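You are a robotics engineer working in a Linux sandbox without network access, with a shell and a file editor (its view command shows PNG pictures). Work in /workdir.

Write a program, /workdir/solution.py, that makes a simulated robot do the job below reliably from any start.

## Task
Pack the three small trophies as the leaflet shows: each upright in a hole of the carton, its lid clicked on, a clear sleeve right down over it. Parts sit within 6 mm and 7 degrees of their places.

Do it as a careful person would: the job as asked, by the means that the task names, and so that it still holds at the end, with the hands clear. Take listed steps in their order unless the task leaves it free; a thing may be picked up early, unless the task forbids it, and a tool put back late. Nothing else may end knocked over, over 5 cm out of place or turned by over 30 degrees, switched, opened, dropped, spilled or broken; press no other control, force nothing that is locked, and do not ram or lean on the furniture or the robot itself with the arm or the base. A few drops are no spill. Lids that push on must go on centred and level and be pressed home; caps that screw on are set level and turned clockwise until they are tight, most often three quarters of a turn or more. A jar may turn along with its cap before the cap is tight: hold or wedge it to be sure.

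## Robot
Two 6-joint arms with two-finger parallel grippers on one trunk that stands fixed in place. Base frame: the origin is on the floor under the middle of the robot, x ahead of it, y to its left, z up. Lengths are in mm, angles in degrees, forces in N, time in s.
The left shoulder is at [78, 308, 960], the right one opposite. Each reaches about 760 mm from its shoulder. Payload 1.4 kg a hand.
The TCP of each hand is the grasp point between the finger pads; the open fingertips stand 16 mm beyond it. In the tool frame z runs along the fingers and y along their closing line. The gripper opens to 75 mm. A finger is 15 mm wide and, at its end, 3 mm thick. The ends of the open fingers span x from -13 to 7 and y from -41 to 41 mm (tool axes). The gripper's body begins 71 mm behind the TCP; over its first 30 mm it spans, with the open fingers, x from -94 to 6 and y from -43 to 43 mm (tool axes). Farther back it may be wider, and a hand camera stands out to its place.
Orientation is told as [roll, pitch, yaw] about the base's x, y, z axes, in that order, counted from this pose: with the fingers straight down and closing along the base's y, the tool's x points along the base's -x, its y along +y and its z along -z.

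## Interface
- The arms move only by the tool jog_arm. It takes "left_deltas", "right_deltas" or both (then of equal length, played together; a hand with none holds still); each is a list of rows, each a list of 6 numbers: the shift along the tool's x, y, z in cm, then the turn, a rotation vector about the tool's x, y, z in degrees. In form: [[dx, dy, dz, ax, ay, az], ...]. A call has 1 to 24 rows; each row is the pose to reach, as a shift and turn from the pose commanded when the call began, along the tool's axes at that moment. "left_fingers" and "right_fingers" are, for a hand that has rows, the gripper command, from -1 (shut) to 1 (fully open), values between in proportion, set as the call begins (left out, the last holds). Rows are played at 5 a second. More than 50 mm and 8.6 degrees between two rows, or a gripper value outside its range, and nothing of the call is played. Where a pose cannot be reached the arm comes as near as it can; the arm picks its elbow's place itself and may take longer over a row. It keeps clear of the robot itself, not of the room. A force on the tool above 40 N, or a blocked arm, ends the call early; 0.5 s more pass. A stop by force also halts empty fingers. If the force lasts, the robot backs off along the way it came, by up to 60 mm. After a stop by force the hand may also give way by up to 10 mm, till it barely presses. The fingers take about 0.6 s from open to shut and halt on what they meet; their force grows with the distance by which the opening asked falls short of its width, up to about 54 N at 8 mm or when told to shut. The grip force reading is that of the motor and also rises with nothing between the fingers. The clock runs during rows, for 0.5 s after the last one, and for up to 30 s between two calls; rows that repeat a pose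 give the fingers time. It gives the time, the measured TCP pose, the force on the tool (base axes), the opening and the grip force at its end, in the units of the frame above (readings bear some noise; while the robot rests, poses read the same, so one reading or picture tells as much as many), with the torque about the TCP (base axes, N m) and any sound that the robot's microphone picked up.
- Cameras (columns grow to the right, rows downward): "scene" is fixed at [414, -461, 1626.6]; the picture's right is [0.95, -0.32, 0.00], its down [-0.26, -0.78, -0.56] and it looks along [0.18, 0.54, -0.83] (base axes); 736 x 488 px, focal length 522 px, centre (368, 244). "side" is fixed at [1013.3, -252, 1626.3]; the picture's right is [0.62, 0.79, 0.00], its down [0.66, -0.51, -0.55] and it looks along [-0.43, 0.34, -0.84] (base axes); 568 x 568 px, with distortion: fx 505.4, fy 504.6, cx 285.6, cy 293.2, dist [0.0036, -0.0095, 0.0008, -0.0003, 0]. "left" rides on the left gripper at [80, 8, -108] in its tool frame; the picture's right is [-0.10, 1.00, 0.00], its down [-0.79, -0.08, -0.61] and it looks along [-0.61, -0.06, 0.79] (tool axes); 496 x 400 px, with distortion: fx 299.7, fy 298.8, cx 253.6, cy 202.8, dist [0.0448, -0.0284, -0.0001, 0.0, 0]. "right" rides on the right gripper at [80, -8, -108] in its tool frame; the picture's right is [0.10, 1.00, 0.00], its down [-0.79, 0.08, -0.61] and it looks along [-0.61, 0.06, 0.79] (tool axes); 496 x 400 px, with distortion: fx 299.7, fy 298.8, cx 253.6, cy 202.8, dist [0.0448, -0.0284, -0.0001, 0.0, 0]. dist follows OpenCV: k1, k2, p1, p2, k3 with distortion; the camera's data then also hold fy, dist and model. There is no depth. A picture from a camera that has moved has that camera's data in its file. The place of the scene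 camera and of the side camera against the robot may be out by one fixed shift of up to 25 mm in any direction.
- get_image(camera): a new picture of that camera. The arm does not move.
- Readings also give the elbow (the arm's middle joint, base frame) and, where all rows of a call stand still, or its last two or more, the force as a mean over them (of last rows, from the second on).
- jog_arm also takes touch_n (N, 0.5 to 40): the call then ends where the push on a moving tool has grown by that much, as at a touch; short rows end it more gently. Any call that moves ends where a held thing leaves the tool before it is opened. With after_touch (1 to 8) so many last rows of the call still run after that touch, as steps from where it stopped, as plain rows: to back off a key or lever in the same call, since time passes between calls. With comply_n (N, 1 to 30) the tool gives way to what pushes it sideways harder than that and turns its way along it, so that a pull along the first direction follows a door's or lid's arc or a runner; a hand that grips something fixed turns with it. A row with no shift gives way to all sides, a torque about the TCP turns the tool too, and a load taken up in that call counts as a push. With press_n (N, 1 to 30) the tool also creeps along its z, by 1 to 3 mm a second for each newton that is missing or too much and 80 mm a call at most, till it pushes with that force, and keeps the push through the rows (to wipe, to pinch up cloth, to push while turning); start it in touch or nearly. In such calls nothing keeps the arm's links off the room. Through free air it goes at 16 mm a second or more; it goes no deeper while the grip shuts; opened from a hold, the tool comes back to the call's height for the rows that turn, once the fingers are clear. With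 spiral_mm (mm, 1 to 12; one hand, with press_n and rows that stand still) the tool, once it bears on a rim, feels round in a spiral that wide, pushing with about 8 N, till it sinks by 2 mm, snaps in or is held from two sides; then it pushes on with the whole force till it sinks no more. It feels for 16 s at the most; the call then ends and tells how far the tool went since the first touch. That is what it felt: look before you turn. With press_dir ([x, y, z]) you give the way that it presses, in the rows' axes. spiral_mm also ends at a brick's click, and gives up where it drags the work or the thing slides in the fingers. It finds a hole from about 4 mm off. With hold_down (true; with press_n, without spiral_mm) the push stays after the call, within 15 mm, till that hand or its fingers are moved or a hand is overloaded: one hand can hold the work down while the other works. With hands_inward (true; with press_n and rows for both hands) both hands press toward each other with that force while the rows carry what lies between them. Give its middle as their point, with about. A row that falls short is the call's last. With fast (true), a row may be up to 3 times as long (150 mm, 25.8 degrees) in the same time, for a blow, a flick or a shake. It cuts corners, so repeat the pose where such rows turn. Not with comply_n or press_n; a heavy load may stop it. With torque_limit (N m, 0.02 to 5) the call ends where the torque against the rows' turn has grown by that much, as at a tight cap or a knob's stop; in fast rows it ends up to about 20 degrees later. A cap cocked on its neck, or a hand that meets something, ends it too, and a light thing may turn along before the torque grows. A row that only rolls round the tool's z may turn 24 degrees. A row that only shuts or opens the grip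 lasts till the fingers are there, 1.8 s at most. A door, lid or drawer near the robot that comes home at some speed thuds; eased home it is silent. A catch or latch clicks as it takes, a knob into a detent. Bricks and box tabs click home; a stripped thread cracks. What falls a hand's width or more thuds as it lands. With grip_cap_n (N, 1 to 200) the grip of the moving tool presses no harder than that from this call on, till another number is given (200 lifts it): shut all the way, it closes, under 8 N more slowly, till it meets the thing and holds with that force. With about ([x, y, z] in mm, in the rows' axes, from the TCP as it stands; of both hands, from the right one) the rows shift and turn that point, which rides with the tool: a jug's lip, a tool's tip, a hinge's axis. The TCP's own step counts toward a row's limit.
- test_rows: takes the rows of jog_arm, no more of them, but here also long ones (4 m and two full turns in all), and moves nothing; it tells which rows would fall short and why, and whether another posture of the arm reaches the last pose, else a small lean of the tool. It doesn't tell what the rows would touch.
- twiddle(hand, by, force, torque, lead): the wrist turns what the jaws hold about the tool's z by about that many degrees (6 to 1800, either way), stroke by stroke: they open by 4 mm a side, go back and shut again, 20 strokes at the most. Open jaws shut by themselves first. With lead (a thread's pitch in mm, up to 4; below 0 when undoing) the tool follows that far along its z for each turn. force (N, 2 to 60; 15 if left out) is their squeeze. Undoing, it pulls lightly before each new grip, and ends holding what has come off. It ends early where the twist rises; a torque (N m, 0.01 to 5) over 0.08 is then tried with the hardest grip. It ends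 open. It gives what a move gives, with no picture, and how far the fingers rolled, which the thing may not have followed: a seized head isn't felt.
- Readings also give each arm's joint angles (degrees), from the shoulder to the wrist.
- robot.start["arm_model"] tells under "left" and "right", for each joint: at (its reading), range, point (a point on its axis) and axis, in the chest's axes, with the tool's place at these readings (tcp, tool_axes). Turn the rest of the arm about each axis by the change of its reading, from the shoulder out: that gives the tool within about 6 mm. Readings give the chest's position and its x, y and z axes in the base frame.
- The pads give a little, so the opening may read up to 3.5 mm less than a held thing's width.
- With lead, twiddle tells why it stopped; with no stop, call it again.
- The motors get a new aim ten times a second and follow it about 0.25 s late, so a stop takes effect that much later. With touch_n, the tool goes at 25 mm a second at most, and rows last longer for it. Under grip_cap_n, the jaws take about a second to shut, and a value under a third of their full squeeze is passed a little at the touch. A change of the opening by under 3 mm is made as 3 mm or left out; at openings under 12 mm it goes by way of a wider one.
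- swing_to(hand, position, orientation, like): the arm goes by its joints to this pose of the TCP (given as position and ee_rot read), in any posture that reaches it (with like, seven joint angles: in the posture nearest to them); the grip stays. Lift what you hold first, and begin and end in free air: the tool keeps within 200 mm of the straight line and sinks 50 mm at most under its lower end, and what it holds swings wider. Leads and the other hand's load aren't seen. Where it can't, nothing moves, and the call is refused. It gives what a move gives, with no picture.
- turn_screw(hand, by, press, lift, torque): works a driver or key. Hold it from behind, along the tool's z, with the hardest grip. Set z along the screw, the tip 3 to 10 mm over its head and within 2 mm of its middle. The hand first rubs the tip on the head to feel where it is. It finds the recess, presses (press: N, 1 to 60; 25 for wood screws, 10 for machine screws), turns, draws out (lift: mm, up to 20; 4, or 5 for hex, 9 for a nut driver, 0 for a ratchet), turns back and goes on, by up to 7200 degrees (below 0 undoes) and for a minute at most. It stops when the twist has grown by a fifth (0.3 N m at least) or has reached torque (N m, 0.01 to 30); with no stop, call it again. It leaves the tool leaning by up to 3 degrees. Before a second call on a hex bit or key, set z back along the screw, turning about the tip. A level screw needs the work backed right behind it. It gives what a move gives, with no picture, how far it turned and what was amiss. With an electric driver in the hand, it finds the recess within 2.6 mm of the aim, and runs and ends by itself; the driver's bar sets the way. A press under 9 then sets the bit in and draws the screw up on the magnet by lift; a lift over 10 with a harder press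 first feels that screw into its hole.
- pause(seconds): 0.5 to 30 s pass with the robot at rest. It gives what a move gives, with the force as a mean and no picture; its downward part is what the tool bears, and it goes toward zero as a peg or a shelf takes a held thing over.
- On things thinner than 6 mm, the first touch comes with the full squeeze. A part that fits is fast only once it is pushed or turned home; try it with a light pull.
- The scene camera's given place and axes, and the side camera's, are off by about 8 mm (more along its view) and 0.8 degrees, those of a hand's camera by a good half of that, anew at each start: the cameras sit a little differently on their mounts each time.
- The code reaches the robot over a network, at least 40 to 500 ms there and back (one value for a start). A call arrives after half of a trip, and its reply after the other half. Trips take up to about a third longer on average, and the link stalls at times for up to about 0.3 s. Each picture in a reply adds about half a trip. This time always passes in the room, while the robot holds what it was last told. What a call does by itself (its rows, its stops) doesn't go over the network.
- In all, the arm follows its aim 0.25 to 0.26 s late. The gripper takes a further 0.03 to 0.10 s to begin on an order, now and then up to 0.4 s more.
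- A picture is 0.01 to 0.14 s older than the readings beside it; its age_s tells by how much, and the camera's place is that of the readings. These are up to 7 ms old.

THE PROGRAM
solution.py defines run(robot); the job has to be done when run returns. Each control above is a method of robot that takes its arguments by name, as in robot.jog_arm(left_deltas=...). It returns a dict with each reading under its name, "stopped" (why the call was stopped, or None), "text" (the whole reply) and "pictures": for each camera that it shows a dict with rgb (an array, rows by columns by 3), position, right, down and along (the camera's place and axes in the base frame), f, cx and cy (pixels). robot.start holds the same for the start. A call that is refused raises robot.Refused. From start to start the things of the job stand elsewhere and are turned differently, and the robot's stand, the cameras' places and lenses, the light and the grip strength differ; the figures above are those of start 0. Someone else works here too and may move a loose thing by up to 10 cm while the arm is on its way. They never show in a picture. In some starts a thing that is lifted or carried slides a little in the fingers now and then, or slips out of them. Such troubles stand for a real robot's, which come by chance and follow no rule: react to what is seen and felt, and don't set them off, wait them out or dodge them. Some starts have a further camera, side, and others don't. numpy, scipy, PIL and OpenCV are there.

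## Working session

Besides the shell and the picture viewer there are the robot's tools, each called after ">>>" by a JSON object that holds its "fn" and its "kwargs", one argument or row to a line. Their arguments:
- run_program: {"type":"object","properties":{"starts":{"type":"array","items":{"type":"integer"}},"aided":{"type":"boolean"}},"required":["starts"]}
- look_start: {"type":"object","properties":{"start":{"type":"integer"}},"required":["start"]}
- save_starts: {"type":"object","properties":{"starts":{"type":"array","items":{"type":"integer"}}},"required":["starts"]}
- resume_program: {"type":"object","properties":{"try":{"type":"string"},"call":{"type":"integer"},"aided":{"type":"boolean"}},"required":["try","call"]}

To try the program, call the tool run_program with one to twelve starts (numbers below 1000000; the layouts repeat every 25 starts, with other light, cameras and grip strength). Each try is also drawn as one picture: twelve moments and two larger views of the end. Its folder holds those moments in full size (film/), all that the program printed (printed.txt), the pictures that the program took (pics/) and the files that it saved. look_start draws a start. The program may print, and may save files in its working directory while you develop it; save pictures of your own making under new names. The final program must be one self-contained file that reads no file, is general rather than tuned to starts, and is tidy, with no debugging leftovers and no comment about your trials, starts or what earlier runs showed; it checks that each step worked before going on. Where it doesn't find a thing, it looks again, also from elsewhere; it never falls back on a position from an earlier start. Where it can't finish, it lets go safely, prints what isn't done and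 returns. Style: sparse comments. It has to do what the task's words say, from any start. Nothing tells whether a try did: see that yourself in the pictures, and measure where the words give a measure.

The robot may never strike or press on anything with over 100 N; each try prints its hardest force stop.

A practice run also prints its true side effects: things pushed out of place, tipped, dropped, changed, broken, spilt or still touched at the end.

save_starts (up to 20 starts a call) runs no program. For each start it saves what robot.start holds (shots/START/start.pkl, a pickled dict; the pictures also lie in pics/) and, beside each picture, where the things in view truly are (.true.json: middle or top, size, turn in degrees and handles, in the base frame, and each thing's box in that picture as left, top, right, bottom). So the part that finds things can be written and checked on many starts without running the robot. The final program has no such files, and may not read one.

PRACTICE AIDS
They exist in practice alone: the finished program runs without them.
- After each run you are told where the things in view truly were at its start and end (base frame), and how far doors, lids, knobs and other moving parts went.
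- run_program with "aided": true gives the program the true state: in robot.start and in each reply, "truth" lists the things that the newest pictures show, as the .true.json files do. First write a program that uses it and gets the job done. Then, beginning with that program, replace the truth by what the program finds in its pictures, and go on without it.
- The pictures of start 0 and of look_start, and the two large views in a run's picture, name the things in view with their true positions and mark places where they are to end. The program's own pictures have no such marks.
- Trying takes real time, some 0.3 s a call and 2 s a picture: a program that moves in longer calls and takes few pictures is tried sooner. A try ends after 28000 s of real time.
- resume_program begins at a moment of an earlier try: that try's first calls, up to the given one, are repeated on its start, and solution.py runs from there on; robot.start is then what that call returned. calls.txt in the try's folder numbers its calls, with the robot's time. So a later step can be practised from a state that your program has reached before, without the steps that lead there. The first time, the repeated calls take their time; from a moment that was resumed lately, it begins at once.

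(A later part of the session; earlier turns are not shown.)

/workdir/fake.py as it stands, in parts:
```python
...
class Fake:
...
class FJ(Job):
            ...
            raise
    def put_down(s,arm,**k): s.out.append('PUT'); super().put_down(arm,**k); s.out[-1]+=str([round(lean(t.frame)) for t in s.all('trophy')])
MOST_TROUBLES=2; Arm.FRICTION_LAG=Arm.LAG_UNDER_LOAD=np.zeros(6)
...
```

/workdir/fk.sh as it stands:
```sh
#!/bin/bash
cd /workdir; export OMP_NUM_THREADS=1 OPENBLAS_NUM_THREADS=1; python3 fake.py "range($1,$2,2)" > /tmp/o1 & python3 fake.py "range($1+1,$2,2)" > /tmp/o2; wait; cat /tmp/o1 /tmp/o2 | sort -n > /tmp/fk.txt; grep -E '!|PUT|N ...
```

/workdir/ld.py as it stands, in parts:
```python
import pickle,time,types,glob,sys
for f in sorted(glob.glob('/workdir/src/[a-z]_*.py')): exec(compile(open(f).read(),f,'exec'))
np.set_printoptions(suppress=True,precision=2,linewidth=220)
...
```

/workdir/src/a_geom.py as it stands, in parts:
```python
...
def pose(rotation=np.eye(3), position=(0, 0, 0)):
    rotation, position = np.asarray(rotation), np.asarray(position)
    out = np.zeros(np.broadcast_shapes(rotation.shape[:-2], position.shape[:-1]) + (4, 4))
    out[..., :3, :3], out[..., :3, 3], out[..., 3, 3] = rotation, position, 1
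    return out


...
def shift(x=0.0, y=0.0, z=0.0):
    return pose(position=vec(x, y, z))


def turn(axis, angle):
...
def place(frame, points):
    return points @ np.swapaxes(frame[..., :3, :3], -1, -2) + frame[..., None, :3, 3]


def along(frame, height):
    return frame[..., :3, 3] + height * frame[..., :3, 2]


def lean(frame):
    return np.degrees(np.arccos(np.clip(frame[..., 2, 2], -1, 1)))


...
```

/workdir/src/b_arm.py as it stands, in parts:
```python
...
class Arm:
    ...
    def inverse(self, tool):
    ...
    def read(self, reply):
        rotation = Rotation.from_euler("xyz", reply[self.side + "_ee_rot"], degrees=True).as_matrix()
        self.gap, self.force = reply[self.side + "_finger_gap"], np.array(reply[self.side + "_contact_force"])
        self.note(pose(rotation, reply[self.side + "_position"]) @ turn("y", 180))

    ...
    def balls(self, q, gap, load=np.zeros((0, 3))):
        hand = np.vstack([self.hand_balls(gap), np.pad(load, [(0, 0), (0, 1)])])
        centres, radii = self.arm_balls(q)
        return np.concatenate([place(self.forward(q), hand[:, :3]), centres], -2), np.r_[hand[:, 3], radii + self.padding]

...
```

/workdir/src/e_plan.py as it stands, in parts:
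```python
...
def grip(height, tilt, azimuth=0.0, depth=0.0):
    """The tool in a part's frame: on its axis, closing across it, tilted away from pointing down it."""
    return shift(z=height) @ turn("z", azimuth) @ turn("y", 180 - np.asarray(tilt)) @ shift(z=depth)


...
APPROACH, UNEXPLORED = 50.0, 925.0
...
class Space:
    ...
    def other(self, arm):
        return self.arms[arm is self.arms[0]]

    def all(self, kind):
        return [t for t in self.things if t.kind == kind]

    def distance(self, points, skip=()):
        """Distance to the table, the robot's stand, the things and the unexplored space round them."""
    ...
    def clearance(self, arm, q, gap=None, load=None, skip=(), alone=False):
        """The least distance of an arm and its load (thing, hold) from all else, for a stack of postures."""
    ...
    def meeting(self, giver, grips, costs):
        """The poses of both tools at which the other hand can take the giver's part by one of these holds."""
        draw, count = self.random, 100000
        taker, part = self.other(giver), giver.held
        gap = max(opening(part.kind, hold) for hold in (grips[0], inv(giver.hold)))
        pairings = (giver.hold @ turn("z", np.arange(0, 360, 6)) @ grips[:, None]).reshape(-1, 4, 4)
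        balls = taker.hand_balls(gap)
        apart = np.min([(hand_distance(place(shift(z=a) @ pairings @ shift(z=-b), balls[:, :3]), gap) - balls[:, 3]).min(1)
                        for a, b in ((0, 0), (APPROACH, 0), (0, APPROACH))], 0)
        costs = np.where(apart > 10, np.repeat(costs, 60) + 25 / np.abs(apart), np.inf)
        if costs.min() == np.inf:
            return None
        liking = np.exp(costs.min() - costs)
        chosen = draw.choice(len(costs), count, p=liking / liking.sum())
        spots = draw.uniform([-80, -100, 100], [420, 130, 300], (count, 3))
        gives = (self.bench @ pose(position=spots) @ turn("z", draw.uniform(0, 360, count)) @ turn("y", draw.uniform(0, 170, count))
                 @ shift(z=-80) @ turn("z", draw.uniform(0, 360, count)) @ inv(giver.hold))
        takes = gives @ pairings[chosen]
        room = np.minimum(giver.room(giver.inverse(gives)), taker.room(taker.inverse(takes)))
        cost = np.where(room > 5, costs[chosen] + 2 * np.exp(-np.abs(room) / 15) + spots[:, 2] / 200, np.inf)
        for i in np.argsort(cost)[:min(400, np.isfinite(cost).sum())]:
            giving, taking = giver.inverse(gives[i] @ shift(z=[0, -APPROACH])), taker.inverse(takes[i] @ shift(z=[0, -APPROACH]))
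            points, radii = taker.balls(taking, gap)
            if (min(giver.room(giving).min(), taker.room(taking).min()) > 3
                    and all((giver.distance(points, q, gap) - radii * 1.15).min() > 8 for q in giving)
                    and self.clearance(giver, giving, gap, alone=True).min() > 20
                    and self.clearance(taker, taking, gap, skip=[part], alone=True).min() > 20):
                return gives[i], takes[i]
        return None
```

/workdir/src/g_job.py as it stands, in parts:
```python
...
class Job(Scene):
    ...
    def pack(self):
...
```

```bash
cd /workdir; PYTHONPATH=. python3 - <<'EOF'
from ed import *
s=open('src/e_plan.py').read()
a=s.index('        chosen = draw.choice(len(costs)')
s=s[:a]+'''        chosen = draw.choice(len(costs), count, p=liking / liking.sum())
        spots = self.bench @ pose(position=draw.uniform([-80, -100, 100], [420, 130, 300], (count, 3)))
        gives = spots @ grip(0, draw.uniform(10, 180, count), draw.uniform(0, 360, count), -80) @ turn("z", draw.uniform(0, 360, count)) @ inv(giver.hold)
        gives = gives[giver.room(giver.inverse(gives)) > 5][:3000]
        giving = giver.inverse(gives[:, None] @ shift(z=[0, -APPROACH]))
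        able = np.flatnonzero((giver.room(giving) > 3).all(1) & (self.clearance(giver, giving, gap, alone=True) > 25).all(1))
        if len(able) == 0:
            return None
        able = draw.choice(able, count)
        gives, giving, takes = gives[able], giving[able], gives[able] @ pairings[chosen]
        room = np.minimum(giver.room(giving[:, 0]), taker.room(taker.inverse(takes)))
        cost = np.where(room > 5, costs[chosen] + 2 * np.exp(-np.abs(room) / 15) + along(gives @ giver.hold, 80)[:, 2] / 200, np.inf)
        for i in np.argsort(cost)[:min(1500, np.isfinite(cost).sum())]:
            taking = taker.inverse(takes[i] @ shift(z=[0, -APPROACH]))
            points, radii = taker.balls(taking, gap)
            if (taker.room(taking).min() > 3 and self.clearance(taker, taking, gap, skip=[part], alone=True).min() > 25
                    and all((giver.distance(points, q, gap) - radii * 1.15).min() > 8 for q in giving[i])):
                return gives[i], takes[i]
        return None


'''
open('src/e_plan.py','w').write(s)
EOF
cat > t34.py <<'EOF'
__name__='x'
exec(open('fake.py').read())
class K(FJ):
    def meeting(J,giver,grips,costs):
        t0=time.time(); m=super().meeting(giver,grips,costs); tk=J.other(giver)
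        if m is None: print('none'); return m
        f=m[0]@giver.hold
        print(f'{time.time()-t0:.1f}s',place(inv(J.bench),along(f,80))[0],round(lean(f)),giver.inverse(m[0]),tk.inverse(m[1]))
        return m
np.set_printoptions(precision=0,suppress=True,linewidth=200)
for n in eval(sys.argv[1]):
    rb=Fake(n); J=rb.job=K(rb); J.random=np.random.default_rng(n); J.out=[]
    try: J.pack()
    except Trouble as e: pass
    print(n,*J.out)
EOF
OMP_NUM_THREADS=1 python3 t34.py "[34,0,2,14]" > /tmp/a1 & (mkdir -p /tmp/w036 && cd /tmp/w036 && cp /workdir/*.py . && sed -i 's#/workdir/src/#/tmp/src_036/#' ld.py && sed -i 's/def put_down(s,arm,\*\*k)/def put_down_x(s,arm,**k)/' fake.py && OMP_NUM_THREADS=1 python3 t34.py "[0,2,14]" > /tmp/a2); wait; cat /tmp/a1 /tmp/a2
```

```text
0.7s [356. -91. 110.] 78 [ -1.  17. 118.  46.  66. -20.] [ 42.  64.  83. -50.  58.  74.]
0.7s [407. -31. 203.] 56 [ -4.   2. 132. -24.  73.  35.] [46. 44. 77.  3. 65. 18.]
0.7s [383. -89. 183.] 55 [ 43.  51.  58.  38.  50. -42.] [-14.   3. 117.  37.  55.  50.]
34  tL^-70>0(w480) tL_85 tR^90>2 tL^110 tR_105 tL^30>1 lL^36>1 lL^39>0 lL^45>2 sL^50>2 sL^50>0 sL^60>1(c3)(w361)
0.7s [357. -75. 134.] 57 [ 38.  30. 105.   7. 103. -27.] [ 16.  27. 110. -10.  63.  54.]
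0.7s [258. 106. 189.] 48 [ 10.  48.  78.  -4.  64. -60.] [ 28.  50.  74. -27.  89.  40.]
0  tL^-55>0 tL_85 tR^50>2 tL_85 tR^50>1 lL^57>2 lR^51>1 lR^54>0 sR^60>2 sR^75>0 sR^70>1(c3)
0.7s [399. -59. 100.] 69 [ 10.  21. 113.  33.  87. -46.] [ 43.  47. 100. -34.  88.  74.]
0.7s [399. -77. 139.] 63 [  1.  20. 110.  43.  57. -32.] [ 40.  46.  94. -36.  74.  59.]
2  tL^-70>0(w454) tL_80 tR^70>2 tL_85 tR^90>1 lL^42>2 lL^45>1 lL^39>0 sL^45>0 sL^50>1 sL^65>2(c3)
0.7s [388. -32. 144.] 32 [ 39.  47.  93. -22.  76. -11.] [ 7. 31. 79. 38. 77. 29.]
0.7s [ 50. -86. 216.] 135 [-5. 42. 75. 43. 50. 60.] [ 42.  40. 101. -60.  53. -34.]
0.6s [268.  -5. 207.] 81 [ 8. 48. 59. 44. 59. 80.] [ 32.  27. 122. -48. 112.  91.]
14  tL^-55>0 tL_95 tR^45>2 tL^125 tR_-105 tL^55>1 lR^51>0 lR^48>1 lR^48>2 sR^50>2(w387) sR^65>0(w330) sR^65>1(c3)
0.3s [403.  -8. 168.] 35 [ 34.  40. 102. -26.  91. -29.] [ 17.  22. 115. -30.  80.  33.]
0.3s [321. -80. 130.] 26 [ 30.  31. 133. -45.  81.   8.] [36. 33. 84. 16. 97. 22.]
0  tL^-55>0 tL_85 tR^60>2 tL_85 tR^70>1 lL^57>2 lR^51>1 lR^54>0 sR^60>2 sR^75>0 sR^70>1(c3)
0.3s [384.  47. 171.] 46 [-21.  36.  93.  46.  56.  96.] [ 45.  60.  62. -28.  87.  44.]
0.3s [300.  11. 203.] 145 [-34.  20. 124.  23.  39.  92.] [ 46.  68.  58. -59.  52.  28.]
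0.2s [359. -75. 178.] 84 [ 43.  38.  91.  -1.  78. 101.] [-17.   7. 117.  47.  35. -57.]
0.3s [358.  17. 283.] 14 [  4. -15. 127. -12. 102.  12.] [ 46.  58.  65. -30.  55.   5.]
0.3s [367. -51. 212.] 43 [ 44.  47.  76.  -1.  52. -47.] [-13.  -6. 117.  30.  51.   6.]
2  tL_-80 tR^70>2 tL^95 tR_-105 tL^-30>0 tL^90 tR_100 tL^15>1(w338) lL^42>2 lL^45>1 lL^39>0 sL^45>0 sL^50>1 sL^65>2(c3)
0.2s [217. -84. 158.] 72 [ 25.  30.  89.  35.  77. -63.] [ 19.  25. 119. -23.  63.  83.]
0.2s [ 53.   3. 161.] 103 [ -5.  64.  83. -49.  39.  97.] [ 41.  49.  89. -31.  62. -92.]
0.2s [ -6. -14. 144.] 104 [ 47.  69.  78. -66. 118.  64.] [-15.  44.  96.  -6.  48.  80.]
14  tL^-55>0 tL_95 tR^35>2 tL^125 tR_-120 tL^80>1 lR^51>0 lR^48>1 lR^48>2 sR^50>2 sR^65>0 sR^60>1(c3)(w414)
```

```bash
cd /workdir; cat build.sh dev.py dbg.py opt.py; ./build.sh dev.py dbg.py opt.py; rm -rf /tmp/src_037; cp -r src /tmp/src_037; (nohup ./fk.sh 0 100 > /tmp/fk_out.txt 2>&1 &) ; python3 -c "import ast;ast.parse(open('solution.py').read())"
```

```text
#!/bin/bash
cd /workdir; cat src/[a-z]_*.py "$@" > solution.py; python3 -m py_compile solution.py
# ---- dev harness
import pickle, sys, time, traceback
np.set_printoptions(suppress=True, precision=2, linewidth=200)
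class Rec:
    def __init__(s, robot):
        s.r = robot; s.start = robot.start; s.Refused = robot.Refused; s.log = [robot.start]; s.last = robot.start
    def __getattr__(s, n):
        def f(**k):
            r = getattr(s.r, n)(**k); r['call'] = (n, dict(k)); s.log.append(r); s.last = r
            if n == 'get_image': r['tag'] = ''; print(f'  #{len(s.log)-1} pic', k['camera'])
            else:
                sd = 'right' if 'right_deltas' in k else 'left'
                ex = {a: b for a, b in r.items() if a not in s.start and 'allow' not in a and 'mean force' not in a and a not in ('call', 'truth')}
                print(f'  #{len(s.log)-1} t={r["clock"]}', sd[0], len(k.get(sd + '_deltas', [])), {a: (np.round(b, 2).tolist()) for a, b in k.items() if 'deltas' not in a} or '', 'p', r[sd + '_position'], 'F', r[sd + '_contact_force'], 'gap', r[sd + '_finger_gap'], r[sd + '_finger_force'], r['stopped'] or '', ex or '')
            sys.stdout.flush()
            return r
        return f
def harness(body):
    def run(robot):
        out = sys.stdout; sys.stdout = open('log.txt', 'w'); rb = Rec(robot)
        try: body(rb)
        except Exception: traceback.print_exc(file=sys.stdout); traceback.print_exc(file=out)
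        finally: pickle.dump(rb.log, open('log.pkl', 'wb')); sys.stdout.flush(); sys.stdout = out
    return run
# ---- dev: tracing
SNAPS = []
KIND = {'three-cell carton':'carton','small crate':'crate','small trophy':'trophy','small lid':'lid','clear sleeve':'sleeve'}
def desc(t): return f'{t.kind}{"" if t.cell is None else t.cell} {t.frame[:3,3].round(1)} ax{t.frame[:3,2].round(2)} m{t.match:.2f} n{t.seen} e{t.evidence:.1f}'
_Job = Job
class Job(_Job):
    def snap(s, what, **k):
        SNAPS.append(dict(what=what, n=len(s.robot.log)-1, cal=[np.r_[a.offsets,a.mount_error,a.trim_error] for a in s.arms], bench=s.bench,
            things=[(t.kind,t.frame.copy(),t.cell) for t in s.things],
            arms=[dict(motor=a.motor.copy(),aim=a.aim.copy(),slack=a.slack.copy(),bent=a.bent.copy(),gap=a.gap,held=s.things.index(a.held) if a.held in s.things else None,hold=a.hold) for a in s.arms], **k))
        return SNAPS[-1]
    def picture(s, arm):
        v = super().picture(arm); v.i = len(s.robot.log)-1
        SNAPS.append(dict(what='view', n=v.i, side=s.arms.index(arm), bent=v.bent, gap=v.gap, other=v.other_state[1:])); return v
    def track(s, views, things, priors, *a, **k):
        sn = s.snap('track', views=[v.i for v in views], which=[s.things.index(t) for t in things], priors=priors); b=[t.frame for t in things]; t0=time.process_time()
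        try: return super().track(views, things, priors, *a, **k)
        finally:
            sn['after']=[t.frame.copy() for t in things]
            for t,f in zip(things,b): print(f'   track#{sn["n"]}', desc(t), 'moved', (t.frame-f)[:3,3].round(1), f'{lean(inv(f)@t.frame):.1f}deg {time.process_time()-t0:.1f}s')
    def survey(s, *a, **k):
        s.snap('survey'); print('== survey', a, k)
        try: super().survey(*a, **k)
        finally:
            for t in s.things: print('   ', desc(t))
            for a in s.arms: print('   cal', a.offsets, a.mount_error, a.trim_error)
    def advance(s, kind, *a):
        s.snap('advance'); print(f'== advance {kind} #{len(s.robot.log)-1} t={s.robot.last.get("clock")}')
        if kind in STOP_AT: raise SystemExit
        return super().advance(kind, *a)
    def grasp(s, arm, part, tool, *a):
        h=inv(part.frame)@tool; print(f'== grasp {arm.side} {desc(part)} h{h[2,3]:.0f} tilt {(180-lean(h))*np.sign(-h[2,0]):.0f} q', arm.inverse(tool)); return super().grasp(arm,part,tool,*a)
    def set_in(s, arm, cell, tool):
        print(f'== set_in {arm.side} cell {cell} q', arm.inverse(tool)); return super().set_in(arm,cell,tool)
    def put_down(s, arm, **k): print('== put_down', k); return super().put_down(arm, **k)
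    def seated(s, part, cell):
        off = inv(s.seat(part.kind, cell)) @ part.frame; r = super().seated(part, cell)
        if norm(off[:3,3])<40: print('   seated?', part.kind, cell, off[:3,3].round(1), f'{lean(off):.1f}', r)
        return r
STOP_AT = ()
_run = run
def body(rb):
    try: _run(rb)
    except SystemExit: pass
    finally: pickle.dump(SNAPS, open('snaps.pkl','wb'))
def run(robot):
    harness(body)(robot)
    L=[l.strip()[:150] for l in open('log.txt') if l.startswith(('Trying','Giving','Not done','All three'))]; print('\n'.join(L))
_settle = Arm.settle
def settle(a, goal, point=(0,0,0), *x, **k):
    m = lambda: (place(a.tool, np.array([point], float)) - place(goal, np.array([point], float)))[0].round(1)
    b, n = m(), len(a.robot.log); _settle(a, goal, point, *x, **k)
    if len(a.robot.log) > n: print('  # settle', len(a.robot.log)-n, b, '->', m())
Arm.settle = settle
_creep = _Job.creep
def creep(s, arm, goal, *a):
    r = _creep(s, arm, goal, *a); print('   creep', a, r, (arm.held.frame - goal @ arm.hold)[:3,3].round(1), f'#{len(s.robot.log)-1}'); return r
_Job.creep = creep
MOST_TROUBLES = 8
```

>>> {"fn": "run_program", "kwargs": {
  "starts": [97,64,52,62,77,87,80,42],
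  "aided": false
}}

```text
start 97: the program ran to its end; ended at 1007 s after 611 calls; force stops 0; side effects: none; picture: runs/037_start97/film.png
truly, at the start (base frame, mm): three-cell carton middle [572.0, 10.0, 767.0], turned -87.0 degrees; small trophy middle [607.0, 385.0, 777.0], turned 173.0 degrees; clear sleeve middle [586.0, -266.0, 832.0], turned -86.0 degrees; small trophy middle [612.0, 304.0, 777.0], turned 11.0 degrees; clear sleeve middle [688.0, -259.0, 832.0], turned -86.0 degrees; small trophy middle [612.0, 223.0, 777.0], turned -169.0 degrees; clear sleeve middle [790.0, -252.0, 832.0], turned -86.0 degrees; small lid middle [592.0, -173.0, 771.0], turned -86.0 degrees; small lid middle [682.0, -167.0, 771.0], turned -86.0 degrees; small lid middle [772.0, -161.0, 771.0], turned -86.0 degrees; sleeve tray middle [686.0, -219.0, 754.0], turned -86.0 degrees; folded yellow t-shirt middle [685.0, -476.0, 800.0], turned -86.0 degrees; folded yellow t-shirt middle [693.0, -470.0, 778.0], turned -85.0 degrees; folded yellow t-shirt middle [685.0, -479.0, 758.0], turned -88.0 degrees
truly, at the end (base frame, mm): three-cell carton middle [569.0, 10.0, 767.0], turned -88.0 degrees; small trophy middle [566.0, 14.0, 826.0], turned 124.0 degrees; clear sleeve middle [571.0, -71.0, 854.0], turned -67.0 degrees; small trophy middle [566.0, 96.0, 826.0], turned 94.0 degrees; clear sleeve middle [565.0, 91.0, 854.0], turned -43.0 degrees; small trophy middle [569.0, -68.0, 826.0], turned 135.0 degrees; clear sleeve middle [569.0, 11.0, 854.0], turned -73.0 degrees; small lid middle [573.0, -71.0, 913.0], turned -59.0 degrees; small lid middle [569.0, 10.0, 913.0], turned -51.0 degrees; small lid middle [566.0, 91.0, 913.0], turned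 -46.0 degrees; champion plate middle [508.0, 546.0, 783.0], turned -87.0 degrees; small crate middle [611.0, 304.0, 778.0], turned -88.0 degrees; slotted block middle [508.0, 546.0, 762.0], turned -87.0 degrees; two-handled cup middle [608.0, 542.0, 784.0], turned -87.0 degrees
Trying again: the trophy is not where it was.
All three trophies are packed.

start 64: the program ran to its end; ended at 819 s after 569 calls; force stops 0; side effects: none; picture: runs/037_start64/film.png
truly, at the start (base frame, mm): three-cell carton middle [503.0, 278.0, 763.0], turned -51.0 degrees; small trophy middle [275.0, 577.0, 773.0], turned -150.0 degrees; clear sleeve middle [643.0, 28.0, 828.0], turned -53.0 degrees; small trophy middle [328.0, 516.0, 773.0], turned 48.0 degrees; clear sleeve middle [724.0, 89.0, 828.0], turned -53.0 degrees; small trophy middle [377.0, 451.0, 773.0], turned -132.0 degrees; clear sleeve middle [806.0, 150.0, 828.0], turned -53.0 degrees; small lid middle [597.0, 109.0, 767.0], turned -53.0 degrees; small lid middle [669.0, 163.0, 767.0], turned -53.0 degrees; small lid middle [741.0, 216.0, 767.0], turned -53.0 degrees; small crate middle [327.0, 515.0, 774.0], turned -51.0 degrees
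truly, at the end (base frame, mm): three-cell carton middle [503.0, 278.0, 763.0], turned -51.0 degrees; small trophy middle [556.0, 219.0, 822.0], turned 74.0 degrees; clear sleeve middle [451.0, 340.0, 850.0], turned -20.0 degrees; small trophy middle [448.0, 338.0, 822.0], turned -144.0 degrees; clear sleeve middle [502.0, 278.0, 850.0], turned -11.0 degrees; small trophy middle [500.0, 280.0, 822.0], turned 145.0 degrees; clear sleeve middle [553.0, 215.0, 850.0], turned -20.0 degrees; small lid middle [452.0, 341.0, 910.0], turned -35.0 degrees; small lid middle [555.0, 215.0, 910.0], turned -85.0 degrees; small lid middle [503.0, 278.0, 910.0], turned -30.0 degrees; small crate middle [327.0, 515.0, 774.0], turned -51.0 degrees
All three trophies are packed.

start 52: the program ran to its end; ended at 1423 s after 839 calls; force stops 0; side effects: none; picture: runs/037_start52/film.png
truly, at the start (base frame, mm): three-cell carton middle [447.0, 318.0, 764.0], turned -50.0 degrees; small trophy middle [187.0, 608.0, 774.0], turned -148.0 degrees; clear sleeve middle [594.0, 62.0, 829.0], turned -46.0 degrees; small trophy middle [241.0, 548.0, 774.0], turned 49.0 degrees; clear sleeve middle [668.0, 132.0, 829.0], turned -46.0 degrees; small trophy middle [292.0, 484.0, 774.0], turned -131.0 degrees; clear sleeve middle [742.0, 203.0, 829.0], turned -46.0 degrees; small lid middle [539.0, 136.0, 768.0], turned -46.0 degrees; small lid middle [604.0, 199.0, 768.0], turned -46.0 degrees; small lid middle [669.0, 261.0, 768.0], turned -46.0 degrees; small crate middle [240.0, 547.0, 775.0], turned -50.0 degrees; sleeve tray middle [640.0, 161.0, 751.0], turned -46.0 degrees
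truly, at the end (base frame, mm): three-cell carton middle [444.0, 316.0, 764.0], turned -50.0 degrees; small trophy middle [492.0, 257.0, 823.0], turned 155.0 degrees; clear sleeve middle [388.0, 379.0, 851.0], turned -17.0 degrees; small trophy middle [388.0, 382.0, 823.0], turned 126.0 degrees; clear sleeve middle [597.0, 435.0, 781.0], turned -155.0 degrees; small trophy middle [440.0, 315.0, 823.0], turned -163.0 degrees; clear sleeve middle [498.0, 255.0, 851.0], turned -49.0 degrees; small lid middle [496.0, 255.0, 911.0], turned -35.0 degrees; small lid middle [389.0, 379.0, 911.0], turned -61.0 degrees; small lid middle [444.0, 316.0, 911.0], turned 15.0 degrees; small crate middle [240.0, 547.0, 775.0], turned -50.0 degrees
Trying again: the left arm was held up (out of reach).
Trying again: a sleeve slipped from the left hand.
Trying again: no sleeve can be reached.
Trying again: no sleeve can be reached.
Trying again: the sleeve does not go home.
Trying again: no sleeve can be reached.
Trying again: no sleeve can be reached.
Trying again: no sleeve can be reached.
Trying again: no sleeve can be reached.
Giving up: too much went wrong.
Not done: sleeve in cell 2.

start 62: the program ran to its end; ended at 881 s after 544 calls; force stops 0; side effects: none; picture: runs/037_start62/film.png
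truly, at the start (base frame, mm): three-cell carton middle [498.0, 207.0, 758.0], turned -52.0 degrees; small trophy middle [294.0, 533.0, 768.0], turned -149.0 degrees; clear sleeve middle [633.0, -56.0, 823.0], turned -48.0 degrees; small trophy middle [348.0, 472.0, 768.0], turned 49.0 degrees; clear sleeve middle [709.0, 13.0, 823.0], turned -48.0 degrees; small trophy middle [398.0, 408.0, 768.0], turned -131.0 degrees; clear sleeve middle [784.0, 82.0, 823.0], turned -48.0 degrees; small lid middle [580.0, 21.0, 762.0], turned -48.0 degrees; small lid middle [647.0, 81.0, 762.0], turned -48.0 degrees; small lid middle [713.0, 142.0, 762.0], turned -48.0 degrees; small crate middle [347.0, 471.0, 769.0], turned -50.0 degrees
truly, at the end (base frame, mm): three-cell carton middle [497.0, 205.0, 758.0], turned -52.0 degrees; small trophy middle [543.0, 143.0, 817.0], turned 163.0 degrees; clear sleeve middle [448.0, 268.0, 845.0], turned -21.0 degrees; small trophy middle [446.0, 274.0, 817.0], turned 104.0 degrees; clear sleeve middle [496.0, 206.0, 845.0], turned -29.0 degrees; small trophy middle [501.0, 202.0, 817.0], turned -36.0 degrees; clear sleeve middle [548.0, 140.0, 845.0], turned -9.0 degrees; small lid middle [497.0, 205.0, 904.0], turned -34.0 degrees; small lid middle [447.0, 269.0, 904.0], turned -75.0 degrees; small lid middle [547.0, 141.0, 904.0], turned -37.0 degrees; small crate middle [347.0, 471.0, 769.0], turned -50.0 degrees
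All three trophies are packed.

start 77: the program ran to its end; ended at 1224 s after 616 calls; force stops 0; side effects: none; picture: runs/037_start77/film.png
truly, at the start (base frame, mm): three-cell carton middle [447.0, 318.0, 765.0], turned -50.0 degrees; small trophy middle [187.0, 608.0, 775.0], turned -148.0 degrees; clear sleeve middle [594.0, 62.0, 830.0], turned -46.0 degrees; small trophy middle [241.0, 548.0, 775.0], turned 49.0 degrees; clear sleeve middle [668.0, 132.0, 830.0], turned -46.0 degrees; small trophy middle [292.0, 484.0, 775.0], turned -131.0 degrees; clear sleeve middle [742.0, 203.0, 830.0], turned -46.0 degrees; small lid middle [539.0, 136.0, 769.0], turned -46.0 degrees; small lid middle [604.0, 199.0, 769.0], turned -46.0 degrees; small lid middle [669.0, 261.0, 769.0], turned -46.0 degrees; small crate middle [240.0, 547.0, 776.0], turned -50.0 degrees; sleeve tray middle [640.0, 161.0, 752.0], turned -46.0 degrees
truly, at the end (base frame, mm): three-cell carton middle [448.0, 318.0, 765.0], turned -51.0 degrees; small trophy middle [443.0, 320.0, 825.0], turned 144.0 degrees; clear sleeve middle [396.0, 380.0, 852.0], turned -10.0 degrees; small trophy middle [392.0, 382.0, 825.0], turned 158.0 degrees; clear sleeve middle [445.0, 319.0, 852.0], turned -70.0 degrees; small trophy middle [495.0, 254.0, 825.0], turned -151.0 degrees; clear sleeve middle [500.0, 255.0, 852.0], turned -19.0 degrees; small lid middle [499.0, 256.0, 912.0], turned -37.0 degrees; small lid middle [396.0, 380.0, 912.0], turned -58.0 degrees; small lid middle [447.0, 318.0, 912.0], turned -15.0 degrees; small crate middle [240.0, 547.0, 776.0], turned -50.0 degrees
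Trying again: no trophy can be reached.
All three trophies are packed.

start 87: the program ran to its end; ended at 860 s after 541 calls; force stops 0; side effects: none; picture: runs/037_start87/film.png
truly, at the start (base frame, mm): three-cell carton middle [498.0, 207.0, 764.0], turned -52.0 degrees; small trophy middle [294.0, 533.0, 774.0], turned -149.0 degrees; clear sleeve middle [633.0, -56.0, 829.0], turned -48.0 degrees; small trophy middle [348.0, 472.0, 774.0], turned 49.0 degrees; clear sleeve middle [709.0, 13.0, 829.0], turned -48.0 degrees; small trophy middle [398.0, 408.0, 774.0], turned -131.0 degrees; clear sleeve middle [784.0, 82.0, 829.0], turned -48.0 degrees; small lid middle [580.0, 21.0, 768.0], turned -48.0 degrees; small lid middle [647.0, 81.0, 768.0], turned -48.0 degrees; small lid middle [713.0, 142.0, 768.0], turned -48.0 degrees; small crate middle [347.0, 471.0, 775.0], turned -50.0 degrees
truly, at the end (base frame, mm): three-cell carton middle [498.0, 207.0, 764.0], turned -52.0 degrees; small trophy middle [493.0, 208.0, 824.0], turned 166.0 degrees; clear sleeve middle [447.0, 271.0, 851.0], turned -19.0 degrees; small trophy middle [446.0, 275.0, 824.0], turned 105.0 degrees; clear sleeve middle [495.0, 208.0, 851.0], turned -69.0 degrees; small trophy middle [543.0, 146.0, 824.0], turned 147.0 degrees; clear sleeve middle [547.0, 143.0, 851.0], turned -6.0 degrees; small lid middle [547.0, 143.0, 911.0], turned -45.0 degrees; small lid middle [447.0, 271.0, 911.0], turned -18.0 degrees; small lid middle [498.0, 207.0, 911.0], turned -26.0 degrees; small crate middle [347.0, 471.0, 775.0], turned -50.0 degrees; packing leaflet middle [607.0, 620.0, 878.0], turned -37.0 degrees
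Trying again: the lid is not where it was.
All three trophies are packed.

start 80: the program ran to its end; ended at 863 s after 537 calls; force stops 0; side effects: none; picture: runs/037_start80/film.png
truly, at the start (base frame, mm): three-cell carton middle [311.0, 82.0, 751.0], turned -83.0 degrees; small trophy middle [319.0, 472.0, 761.0], turned 169.0 degrees; clear sleeve middle [274.0, -205.0, 816.0], turned -83.0 degrees; small trophy middle [318.0, 391.0, 761.0], turned 6.0 degrees; clear sleeve middle [375.0, -193.0, 816.0], turned -83.0 degrees; small trophy middle [312.0, 310.0, 761.0], turned -174.0 degrees; clear sleeve middle [477.0, -181.0, 816.0], turned -83.0 degrees; small lid middle [275.0, -112.0, 755.0], turned -83.0 degrees; small lid middle [364.0, -102.0, 755.0], turned -83.0 degrees; small lid middle [454.0, -91.0, 755.0], turned -83.0 degrees; small crate middle [317.0, 391.0, 762.0], turned -93.0 degrees; folded yellow t-shirt middle [420.0, -396.0, 784.0], turned -85.0 degrees; sleeve tray middle [371.0, -153.0, 738.0], turned -83.0 degrees; folded yellow t-shirt middle [428.0, -390.0, 763.0], turned -84.0 degrees; folded yellow t-shirt middle [421.0, -399.0, 742.0], turned -86.0 degrees; two-handled cup middle [311.0, 619.0, 768.0], turned -85.0 degrees
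truly, at the end (base frame, mm): three-cell carton middle [311.0, 82.0, 751.0], turned -83.0 degrees; small trophy middle [316.0, 0.0, 811.0], turned -166.0 degrees; clear sleeve middle [299.0, 165.0, 838.0], turned -22.0 degrees; small trophy middle [298.0, 166.0, 811.0], turned 125.0 degrees; clear sleeve middle [311.0, 82.0, 838.0], turned -29.0 degrees; small trophy middle [308.0, 78.0, 811.0], turned -139.0 degrees; clear sleeve middle [321.0, 2.0, 838.0], turned -53.0 degrees; small lid middle [320.0, 1.0, 898.0], turned -168.0 degrees; small lid middle [301.0, 163.0, 898.0], turned -31.0 degrees; small lid middle [311.0, 81.0, 898.0], turned -58.0 degrees; folded yellow t-shirt middle [420.0, -396.0, 784.0], turned -85.0 degrees; folded yellow t-shirt middle [428.0, -390.0, 763.0], turned -84.0 degrees; small crate middle [317.0, 391.0, 762.0], turned -93.0 degrees; folded yellow t-shirt middle [421.0, -399.0, 742.0], turned -86.0 degrees; sleeve tray middle [371.0, -153.0, 738.0], turned -83.0 degrees; two-handled cup middle [311.0, 619.0, 768.0], turned -85.0 degrees
All three trophies are packed.

start 42: the program ran to its end; ended at 867 s after 582 calls; force stops 0; side effects: none; picture: runs/037_start42/film.png
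truly, at the start (base frame, mm): three-cell carton middle [556.0, -113.0, 766.0], turned -91.0 degrees; small trophy middle [616.0, 273.0, 776.0], turned 161.0 degrees; clear sleeve middle [512.0, -400.0, 831.0], turned -93.0 degrees; small trophy middle [604.0, 193.0, 776.0], turned -1.0 degrees; clear sleeve middle [614.0, -405.0, 831.0], turned -93.0 degrees; small trophy middle [587.0, 113.0, 776.0], turned 179.0 degrees; clear sleeve middle [715.0, -410.0, 831.0], turned -93.0 degrees; small lid middle [528.0, -308.0, 770.0], turned -93.0 degrees; small lid middle [618.0, -313.0, 770.0], turned -93.0 degrees; small lid middle [708.0, -317.0, 770.0], turned -93.0 degrees; small crate middle [603.0, 193.0, 777.0], turned -100.0 degrees; sleeve tray middle [615.0, -365.0, 753.0], turned -93.0 degrees
truly, at the end (base frame, mm): three-cell carton middle [557.0, -111.0, 766.0], turned -92.0 degrees; small trophy middle [552.0, -108.0, 825.0], turned 147.0 degrees; clear sleeve middle [553.0, -192.0, 853.0], turned -64.0 degrees; small trophy middle [560.0, -25.0, 825.0], turned 85.0 degrees; clear sleeve middle [559.0, -31.0, 853.0], turned -59.0 degrees; small trophy middle [549.0, -192.0, 825.0], turned 168.0 degrees; clear sleeve middle [556.0, -112.0, 853.0], turned -81.0 degrees; small lid middle [556.0, -111.0, 912.0], turned -34.0 degrees; small lid middle [559.0, -30.0, 912.0], turned -47.0 degrees; small lid middle [554.0, -193.0, 912.0], turned -64.0 degrees; champion plate middle [549.0, 436.0, 782.0], turned -96.0 degrees; slotted block middle [549.0, 436.0, 761.0], turned -96.0 degrees; folded yellow t-shirt middle [555.0, -601.0, 799.0], turned -96.0 degrees; two-handled cup middle [647.0, 416.0, 783.0], turned -96.0 degrees; sleeve tray middle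 [615.0, -365.0, 753.0], turned -93.0 degrees; folded yellow t-shirt middle [564.0, -596.0, 777.0], turned -95.0 degrees
Trying again: the lid is not where it was.
All three trophies are packed.
```

```bash
cd /workdir; cat /tmp/fk_out.txt; cat ev.sh seg.sh; ./ev.sh 037_start52 170 | head -90
```

```text
22 tL^-55>0(w411) tL_95 tR^65>2 tL_95 tR^50>1 lR^51>2 lR^51>1 sR^80 PUT[0, 0, 0] lR^54>0 sR^65>2 sR^70>0 sR^80>1(c3) 582s 28
64 tL^-60>0(w497) tL_85 tR^75>2 tL_85 tR^90>1 lL^45>1 lL^51>2 lL^54>0 sL^55>0 sL^70>2 !no sleeve can be reached. sL^80>1(c3) 579s 27
total 91 doubles 16
#!/bin/bash
# events only
cat /workdir/runs/$1/log.txt | sed "s/  */ /g;s/\[ /[/g" | grep -v '^ #' | cut -c1-${2:-170}
#!/bin/bash
# seg.sh run from to [width] : log lines between call numbers
awk -v a=$2 -v b=$3 '{ if (match($0,/^  #[0-9]+/)) n=substr($0,4,RLENGTH-3)+0; if (n>=a && n<=b) print }' /workdir/runs/$1/log.txt | sed "s/'left_fingers'/f/;s/'right_fingers'/f/;s/'grip_cap_n'/cap/;s/  */ /g;s/\[ /[/g;s/, / /g;s/ t=[0-9.]*//;s/ [0-9.]*s$//" | grep -v ' pic ' | cut -c1-${4:-170}
== survey (False,) {}
 crate [239.5 546.4 745. ] ax[0.01 0. 1. ] m0.90 n235 e6.2
 carton [446.6 317.5 743.1] ax[0. -0. 1.] m0.59 n1742 e15.5
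 sleeve [739.4 201.5 746.1] ax[0. 0. 1.] m0.42 n723 e7.1
 sleeve [666.6 131.9 746.2] ax[0. -0. 1.] m0.34 n712 e5.1
 sleeve [593.4 61.7 746.5] ax[0. 0. 1.] m0.34 n592 e4.6
 trophy [132.3 560.2 763.6] ax[0.75 0.65 0.06] m0.53 n402 e7.4
 trophy [296.9 595. 761.9] ax[-0.76 -0.64 0.09] m0.50 n435 e7.0
 trophy [235.9 437. 760.3] ax[0.76 0.64 0.08] m0.52 n300 e6.3
 lid [669.5 260.7 746.8] ax[0. 0. 1.] m0.64 n451 e10.2
 lid [538.7 137. 747.2] ax[0. 0. 1.] m0.59 n394 e8.5
 lid [603.8 197.8 748.4] ax[0. 0. 1.] m0.53 n389 e7.2
 cal [-0. -0.05 0.6 -2.97 -0.57 2.7 ] [1.95 -1.43 6.93 -0.36 0.24 0.34] [0.3 -0.63 -0.59 0.06 0.08 0.11]
 cal [0. 0.14 0.14 -2.6 0.48 -1.18] [2.22 -3.51 -3.32 0.36 -0.13 0.03] [-0.13 0.71 0.42 -0.05 -0.08 -0.09]
== advance trophy #82 t=151.8
== grasp left trophy [296.9 595. 761.9] ax[-0.76 -0.64 0.09] m0.50 n435 e7.0 h142 tilt -70 q [-57.56 10.56 145.26 10.05 85.67 -16.69]
 track#86 trophy [297.1 595.4 761.4] ax[-0.76 -0.64 0.09] m0.62 n191 e6.3 moved [0.3 0.4 -0.5] 0.3deg 0.2s
Trying again: the left arm was held up (out of reach).
== survey (False,) {}
 crate [239.3 546.5 744.6] ax[0. 0. 1.] m0.92 n190 e5.7
 carton [446.7 317.1 743.2] ax[0. -0. 1.] m0.56 n1545 e13.2
 sleeve [740.6 201. 745.1] ax[0. 0. 1.] m0.35 n700 e5.4
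 sleeve [593.7 60.9 746.1] ax[0. 0. 1.] m0.33 n657 e4.7
 sleeve [668.1 131.6 745.8] ax[0. -0. 1.] m0.28 n785 e3.7
 trophy [297.4 595.5 761.4] ax[-0.76 -0.64 0.09] m0.58 n365 e8.0
 trophy [236. 438.3 760.8] ax[0.76 0.65 0.07] m0.51 n324 e6.2
 trophy [133.6 561.6 764.2] ax[0.74 0.67 0.05] m0.45 n303 e5.1
 lid [605. 198.7 747.5] ax[0. -0. 1.] m0.60 n421 e9.1
 lid [670.6 261.2 747.1] ax[0. -0. 1.] m0.53 n456 e7.8
 lid [539.2 136.4 747.1] ax[-0. -0. 1.] m0.48 n462 e6.9
 cal [-0. -0.05 0.6 -2.97 -0.57 2.7 ] [1.95 -1.43 6.93 -0.36 0.24 0.34] [0.3 -0.63 -0.59 0.06 0.08 0.11]
 cal [0. 0.14 0.14 -2.6 0.48 -1.18] [2.22 -3.51 -3.32 0.36 -0.13 0.03] [-0.13 0.71 0.42 -0.05 -0.08 -0.09]
== advance trophy #114 t=232.1
== grasp left trophy [133.6 561.6 764.2] ax[0.74 0.67 0.05] m0.45 n303 e5.1 h14 tilt 85 q [-68.39 29.4 118.79 33.74 90.83 -26.46]
 track#118 trophy [130.4 560.8 763.5] ax[0.76 0.64 0.07] m0.36 n165 e2.6 moved [-3.2 -0.8 -0.7] 2.2deg 0.2s
== advance trophy #125 t=266.4
== grasp right trophy [495.3 306.3 827.6] ax[0.47 -0.66 0.59] m0.36 n165 e2.6 h142 tilt 75 q [41.73 62.89 64.18 -26.34 85.24 54.29]
 track#131 trophy [496.1 305. 826.7] ax[0.47 -0.64 0.6 ] m0.38 n129 e2.5 moved [0.6 -0.9 -1.6] 1.0deg 0.2s
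== advance trophy #141 t=295.0
== set_in right cell 2 q [48.45 62.24 62.78 -19.78 75.35 -3.8 ]
 track#147 trophy [499. 253.9 793.5] ax[-0.01 -0. 1. ] m0.49 n139 e3.9 moved [2.2 0.6 -1.1] 1.0deg 0.3s
 track#147 carton [446.6 317.4 743.3] ax[0.01 0. 1. ] m0.65 n231 e6.5 moved [-0.1 0.3 0.1] 0.4deg 0.3s
 track#155 trophy [496.2 254.3 771.8] ax[0.02 0.01 1. ] m0.45 n100 e2.9 moved [0.1 -0.5 -0.2] 0.2deg 0.3s
 track#155 carton [446.2 317. 743.4] ax[0.01 0.01 1. ] m0.71 n212 e7.2 moved [-0.3 -0.4 0.1] 0.3deg 0.3s
 creep (29, 14) False [1.5 2. 30.6] #159
 track#164 trophy [496.6 252.2 772.2] ax[0.02 0.02 1. ] m0.53 n101 e3.8 moved [-0. -0.9 -0.1] 0.3deg 0.3s
 track#164 carton [446.2 316.9 743.3] ax[0.01 0.01 1. ] m0.70 n216 e7.0 moved [-0.1 -0.1 -0.1] 0.2deg 0.3s
 creep (29, 14) True [-1.6 -2. 9.3] #174
 track#181 trophy2 [498. 254.1 745.9] ax[0.01 -0. 1. ] m0.74 n109 e6.0 moved [0.2 -0.3 -0.1] 1.0deg 0.3s
 track#181 carton [445.5 316.1 743.9] ax[0.02 0.01 1. ] m0.71 n205 e7.1 moved [-0.6 -0.8 0.6] 0.1deg 0.3s
 seated? trophy 2 [0.1 2.1 -0.6] 1.0 True
== advance trophy #181 t=None
== grasp left trophy [297.4 595.5 761.4] ax[-0.76 -0.64 0.09] m0.58 n365 e8.0 h141 tilt -95 q [-53.64 29.9 120.39 39.38 92.32 -13.41]
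 track#186 trophy [297.1 595.1 761.5] ax[-0.76 -0.64 0.09] m0.58 n184 e5.7 moved [-0.3 -0.4 0. ] 0.5deg 0.2s
== advance trophy #194 t=366.3
== grasp right trophy [446.6 210.8 911.4] ax[-0.86 0.35 -0.37] m0.58 n184 e5.7 h10 tilt -110 q [42.77 52.88 68.2 3.8 58.39 55.9 ]
 track#200 trophy [447.6 210.5 908.9] ax[-0.87 0.35 -0.34] m0.51 n118 e3.8 moved [0.9 -0.3 -2.7] 1.3deg 0.2s
== advance trophy #206 t=388.1
== grasp left trophy [469.2 136.8 843.1] ax[-0.72 0.69 -0.02] m0.51 n118 e3.8 h142 tilt -50 q [-4.4 9.81 134.12 15.26 50.09 -34.8 ]
 track#212 trophy [470. 135.8 841.8] ax[-0.72 0.69 -0.02] m0.50 n155 e4.2 moved [0.1 0.5 -0.8] 0.7deg 0.2s
== advance trophy #223 t=414.7
== set_in left cell 0 q [-40.61 21.12 124.82 32.59 40.21 93.29]
 track#231 trophy [394.6 378.3 797.2] ax[0.03 0.01 1. ] m0.57 n189 e5.6 moved [0.4 0.3 -0.5] 0.2deg 0.4s
 track#231 carton [444.3 317.1 743.2] ax[0.01 0.01 1. ] m0.51 n282 e4.8 moved [-1.2 1. -0.7] 0.4deg 0.4s
 track#238 trophy [391.3 377.7 772.8] ax[0.02 0.02 1. ] m0.62 n159 e5.8 moved [-0.2 -0.8 -0.4] 0.3deg 0.4s
 track#238 carton [444.5 316.1 743.1] ax[0.01 0. 1. ] m0.55 n278 e5.5 moved [0.2 -1. -0.1] 0.3deg 0.4s
 creep (29, 14) True [0. -0.9 12.8] #249
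 track#257 trophy0 [394.4 378.9 745.9] ax[-0. 0. 1.] m0.70 n163 e6.9 moved [0.8 -0.2 -0.3] 0.5deg 0.4s
 track#257 carton [444.4 316.7 742.9] ax[0.01 0. 1. ] m0.60 n279 e6.3 moved [-0.1 0.6 -0.1] 0.1deg 0.4s
 seated? trophy 0 [1.2 0.3 -0.2] 0.4 True
== advance trophy #257 t=None
== grasp left trophy [236. 438.3 760.8] ax[0.76 0.65 0.07] m0.51 n324 e6.2 h14 tilt 85 q [-38.61 22.74 130.68 27.62 90.03 1.82]
 track#262 trophy [238.6 440. 760.1] ax[0.77 0.64 0.06] m0.37 n156 e2.6 moved [2.6 1.6 -0.7] 0.7deg 0.2s
== advance trophy #266 t=488.2
== grasp right trophy [348.6 260.2 849.1] ax[0.75 -0.66 0.03] m0.37 n156 e2.6 h141 tilt 90 q [44.79 52.92 105.3 -54.03 86.67 87.42]
 track#272 trophy [346.4 262.3 850.1] ax[0.74 -0.67 0.06] m0.48 n109 e3.4 moved [-2.1 2.6 0.8] 1.6deg 0.2s
== advance trophy #278 t=512.4
== set_in right cell 1 q [56.53 68.77 64. -42.46 83.56 0.19]
 track#284 trophy [442.3 314.9 793.8] ax[0.02 0.01 1. ] m0.62 n86 e4.2 moved [-0.7 0.5 0.3] 0.3deg 0.3s
 track#284 carton [445. 316.8 742.8] ax[0. 0. 1.] m0.63 n119 e4.5 moved [0.6 0.1 -0.2] 0.2deg 0.3s
 track#290 trophy [444.8 315.4 769.6] ax[0. 0.01 1. ] m0.60 n66 e3.6 moved [1.1 0.1 -0.1] 0.5deg 0.3s
 track#290 carton [445.7 317. 742.7] ax[0. 0.01 1. ] m0.60 n115 e4.1 moved [0.8 0.3 -0.1] 0.2deg 0.3s
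 creep (29, 14) True [0.7 -1.1 11.6] #299
 track#306 trophy1 [445.5 317. 745.7] ax[0.01 0.01 1. ] m0.71 n131 e6.2 moved [-0.2 -0.1 -0. ] 0.3deg 0.3s
 track#306 carton [445.2 317.2 742.7] ax[-0. 0.01 1. ] m0.62 n128 e4.6 moved [-0.5 0.1 0. ] 0.1deg 0.3s
 seated? trophy 1 [0.3 0.1 -0. ] 0.4 True
== advance lid #306 t=None
== grasp left lid [539.2 136.4 747.1] ax[-0. -0. 1.] m0.48 n462 e6.9 h38 tilt 39 q [19.05 40.25 103.39 -2.67 90.83 1. ]
 track#311 lid [539.8 135.2 747.7] ax[-0.01 0. 1. ] m0.51 n177 e4.6 moved [0.6 -1.1 0.6] 0.5deg 0.2s
== advance lid #316 t=573.6
```

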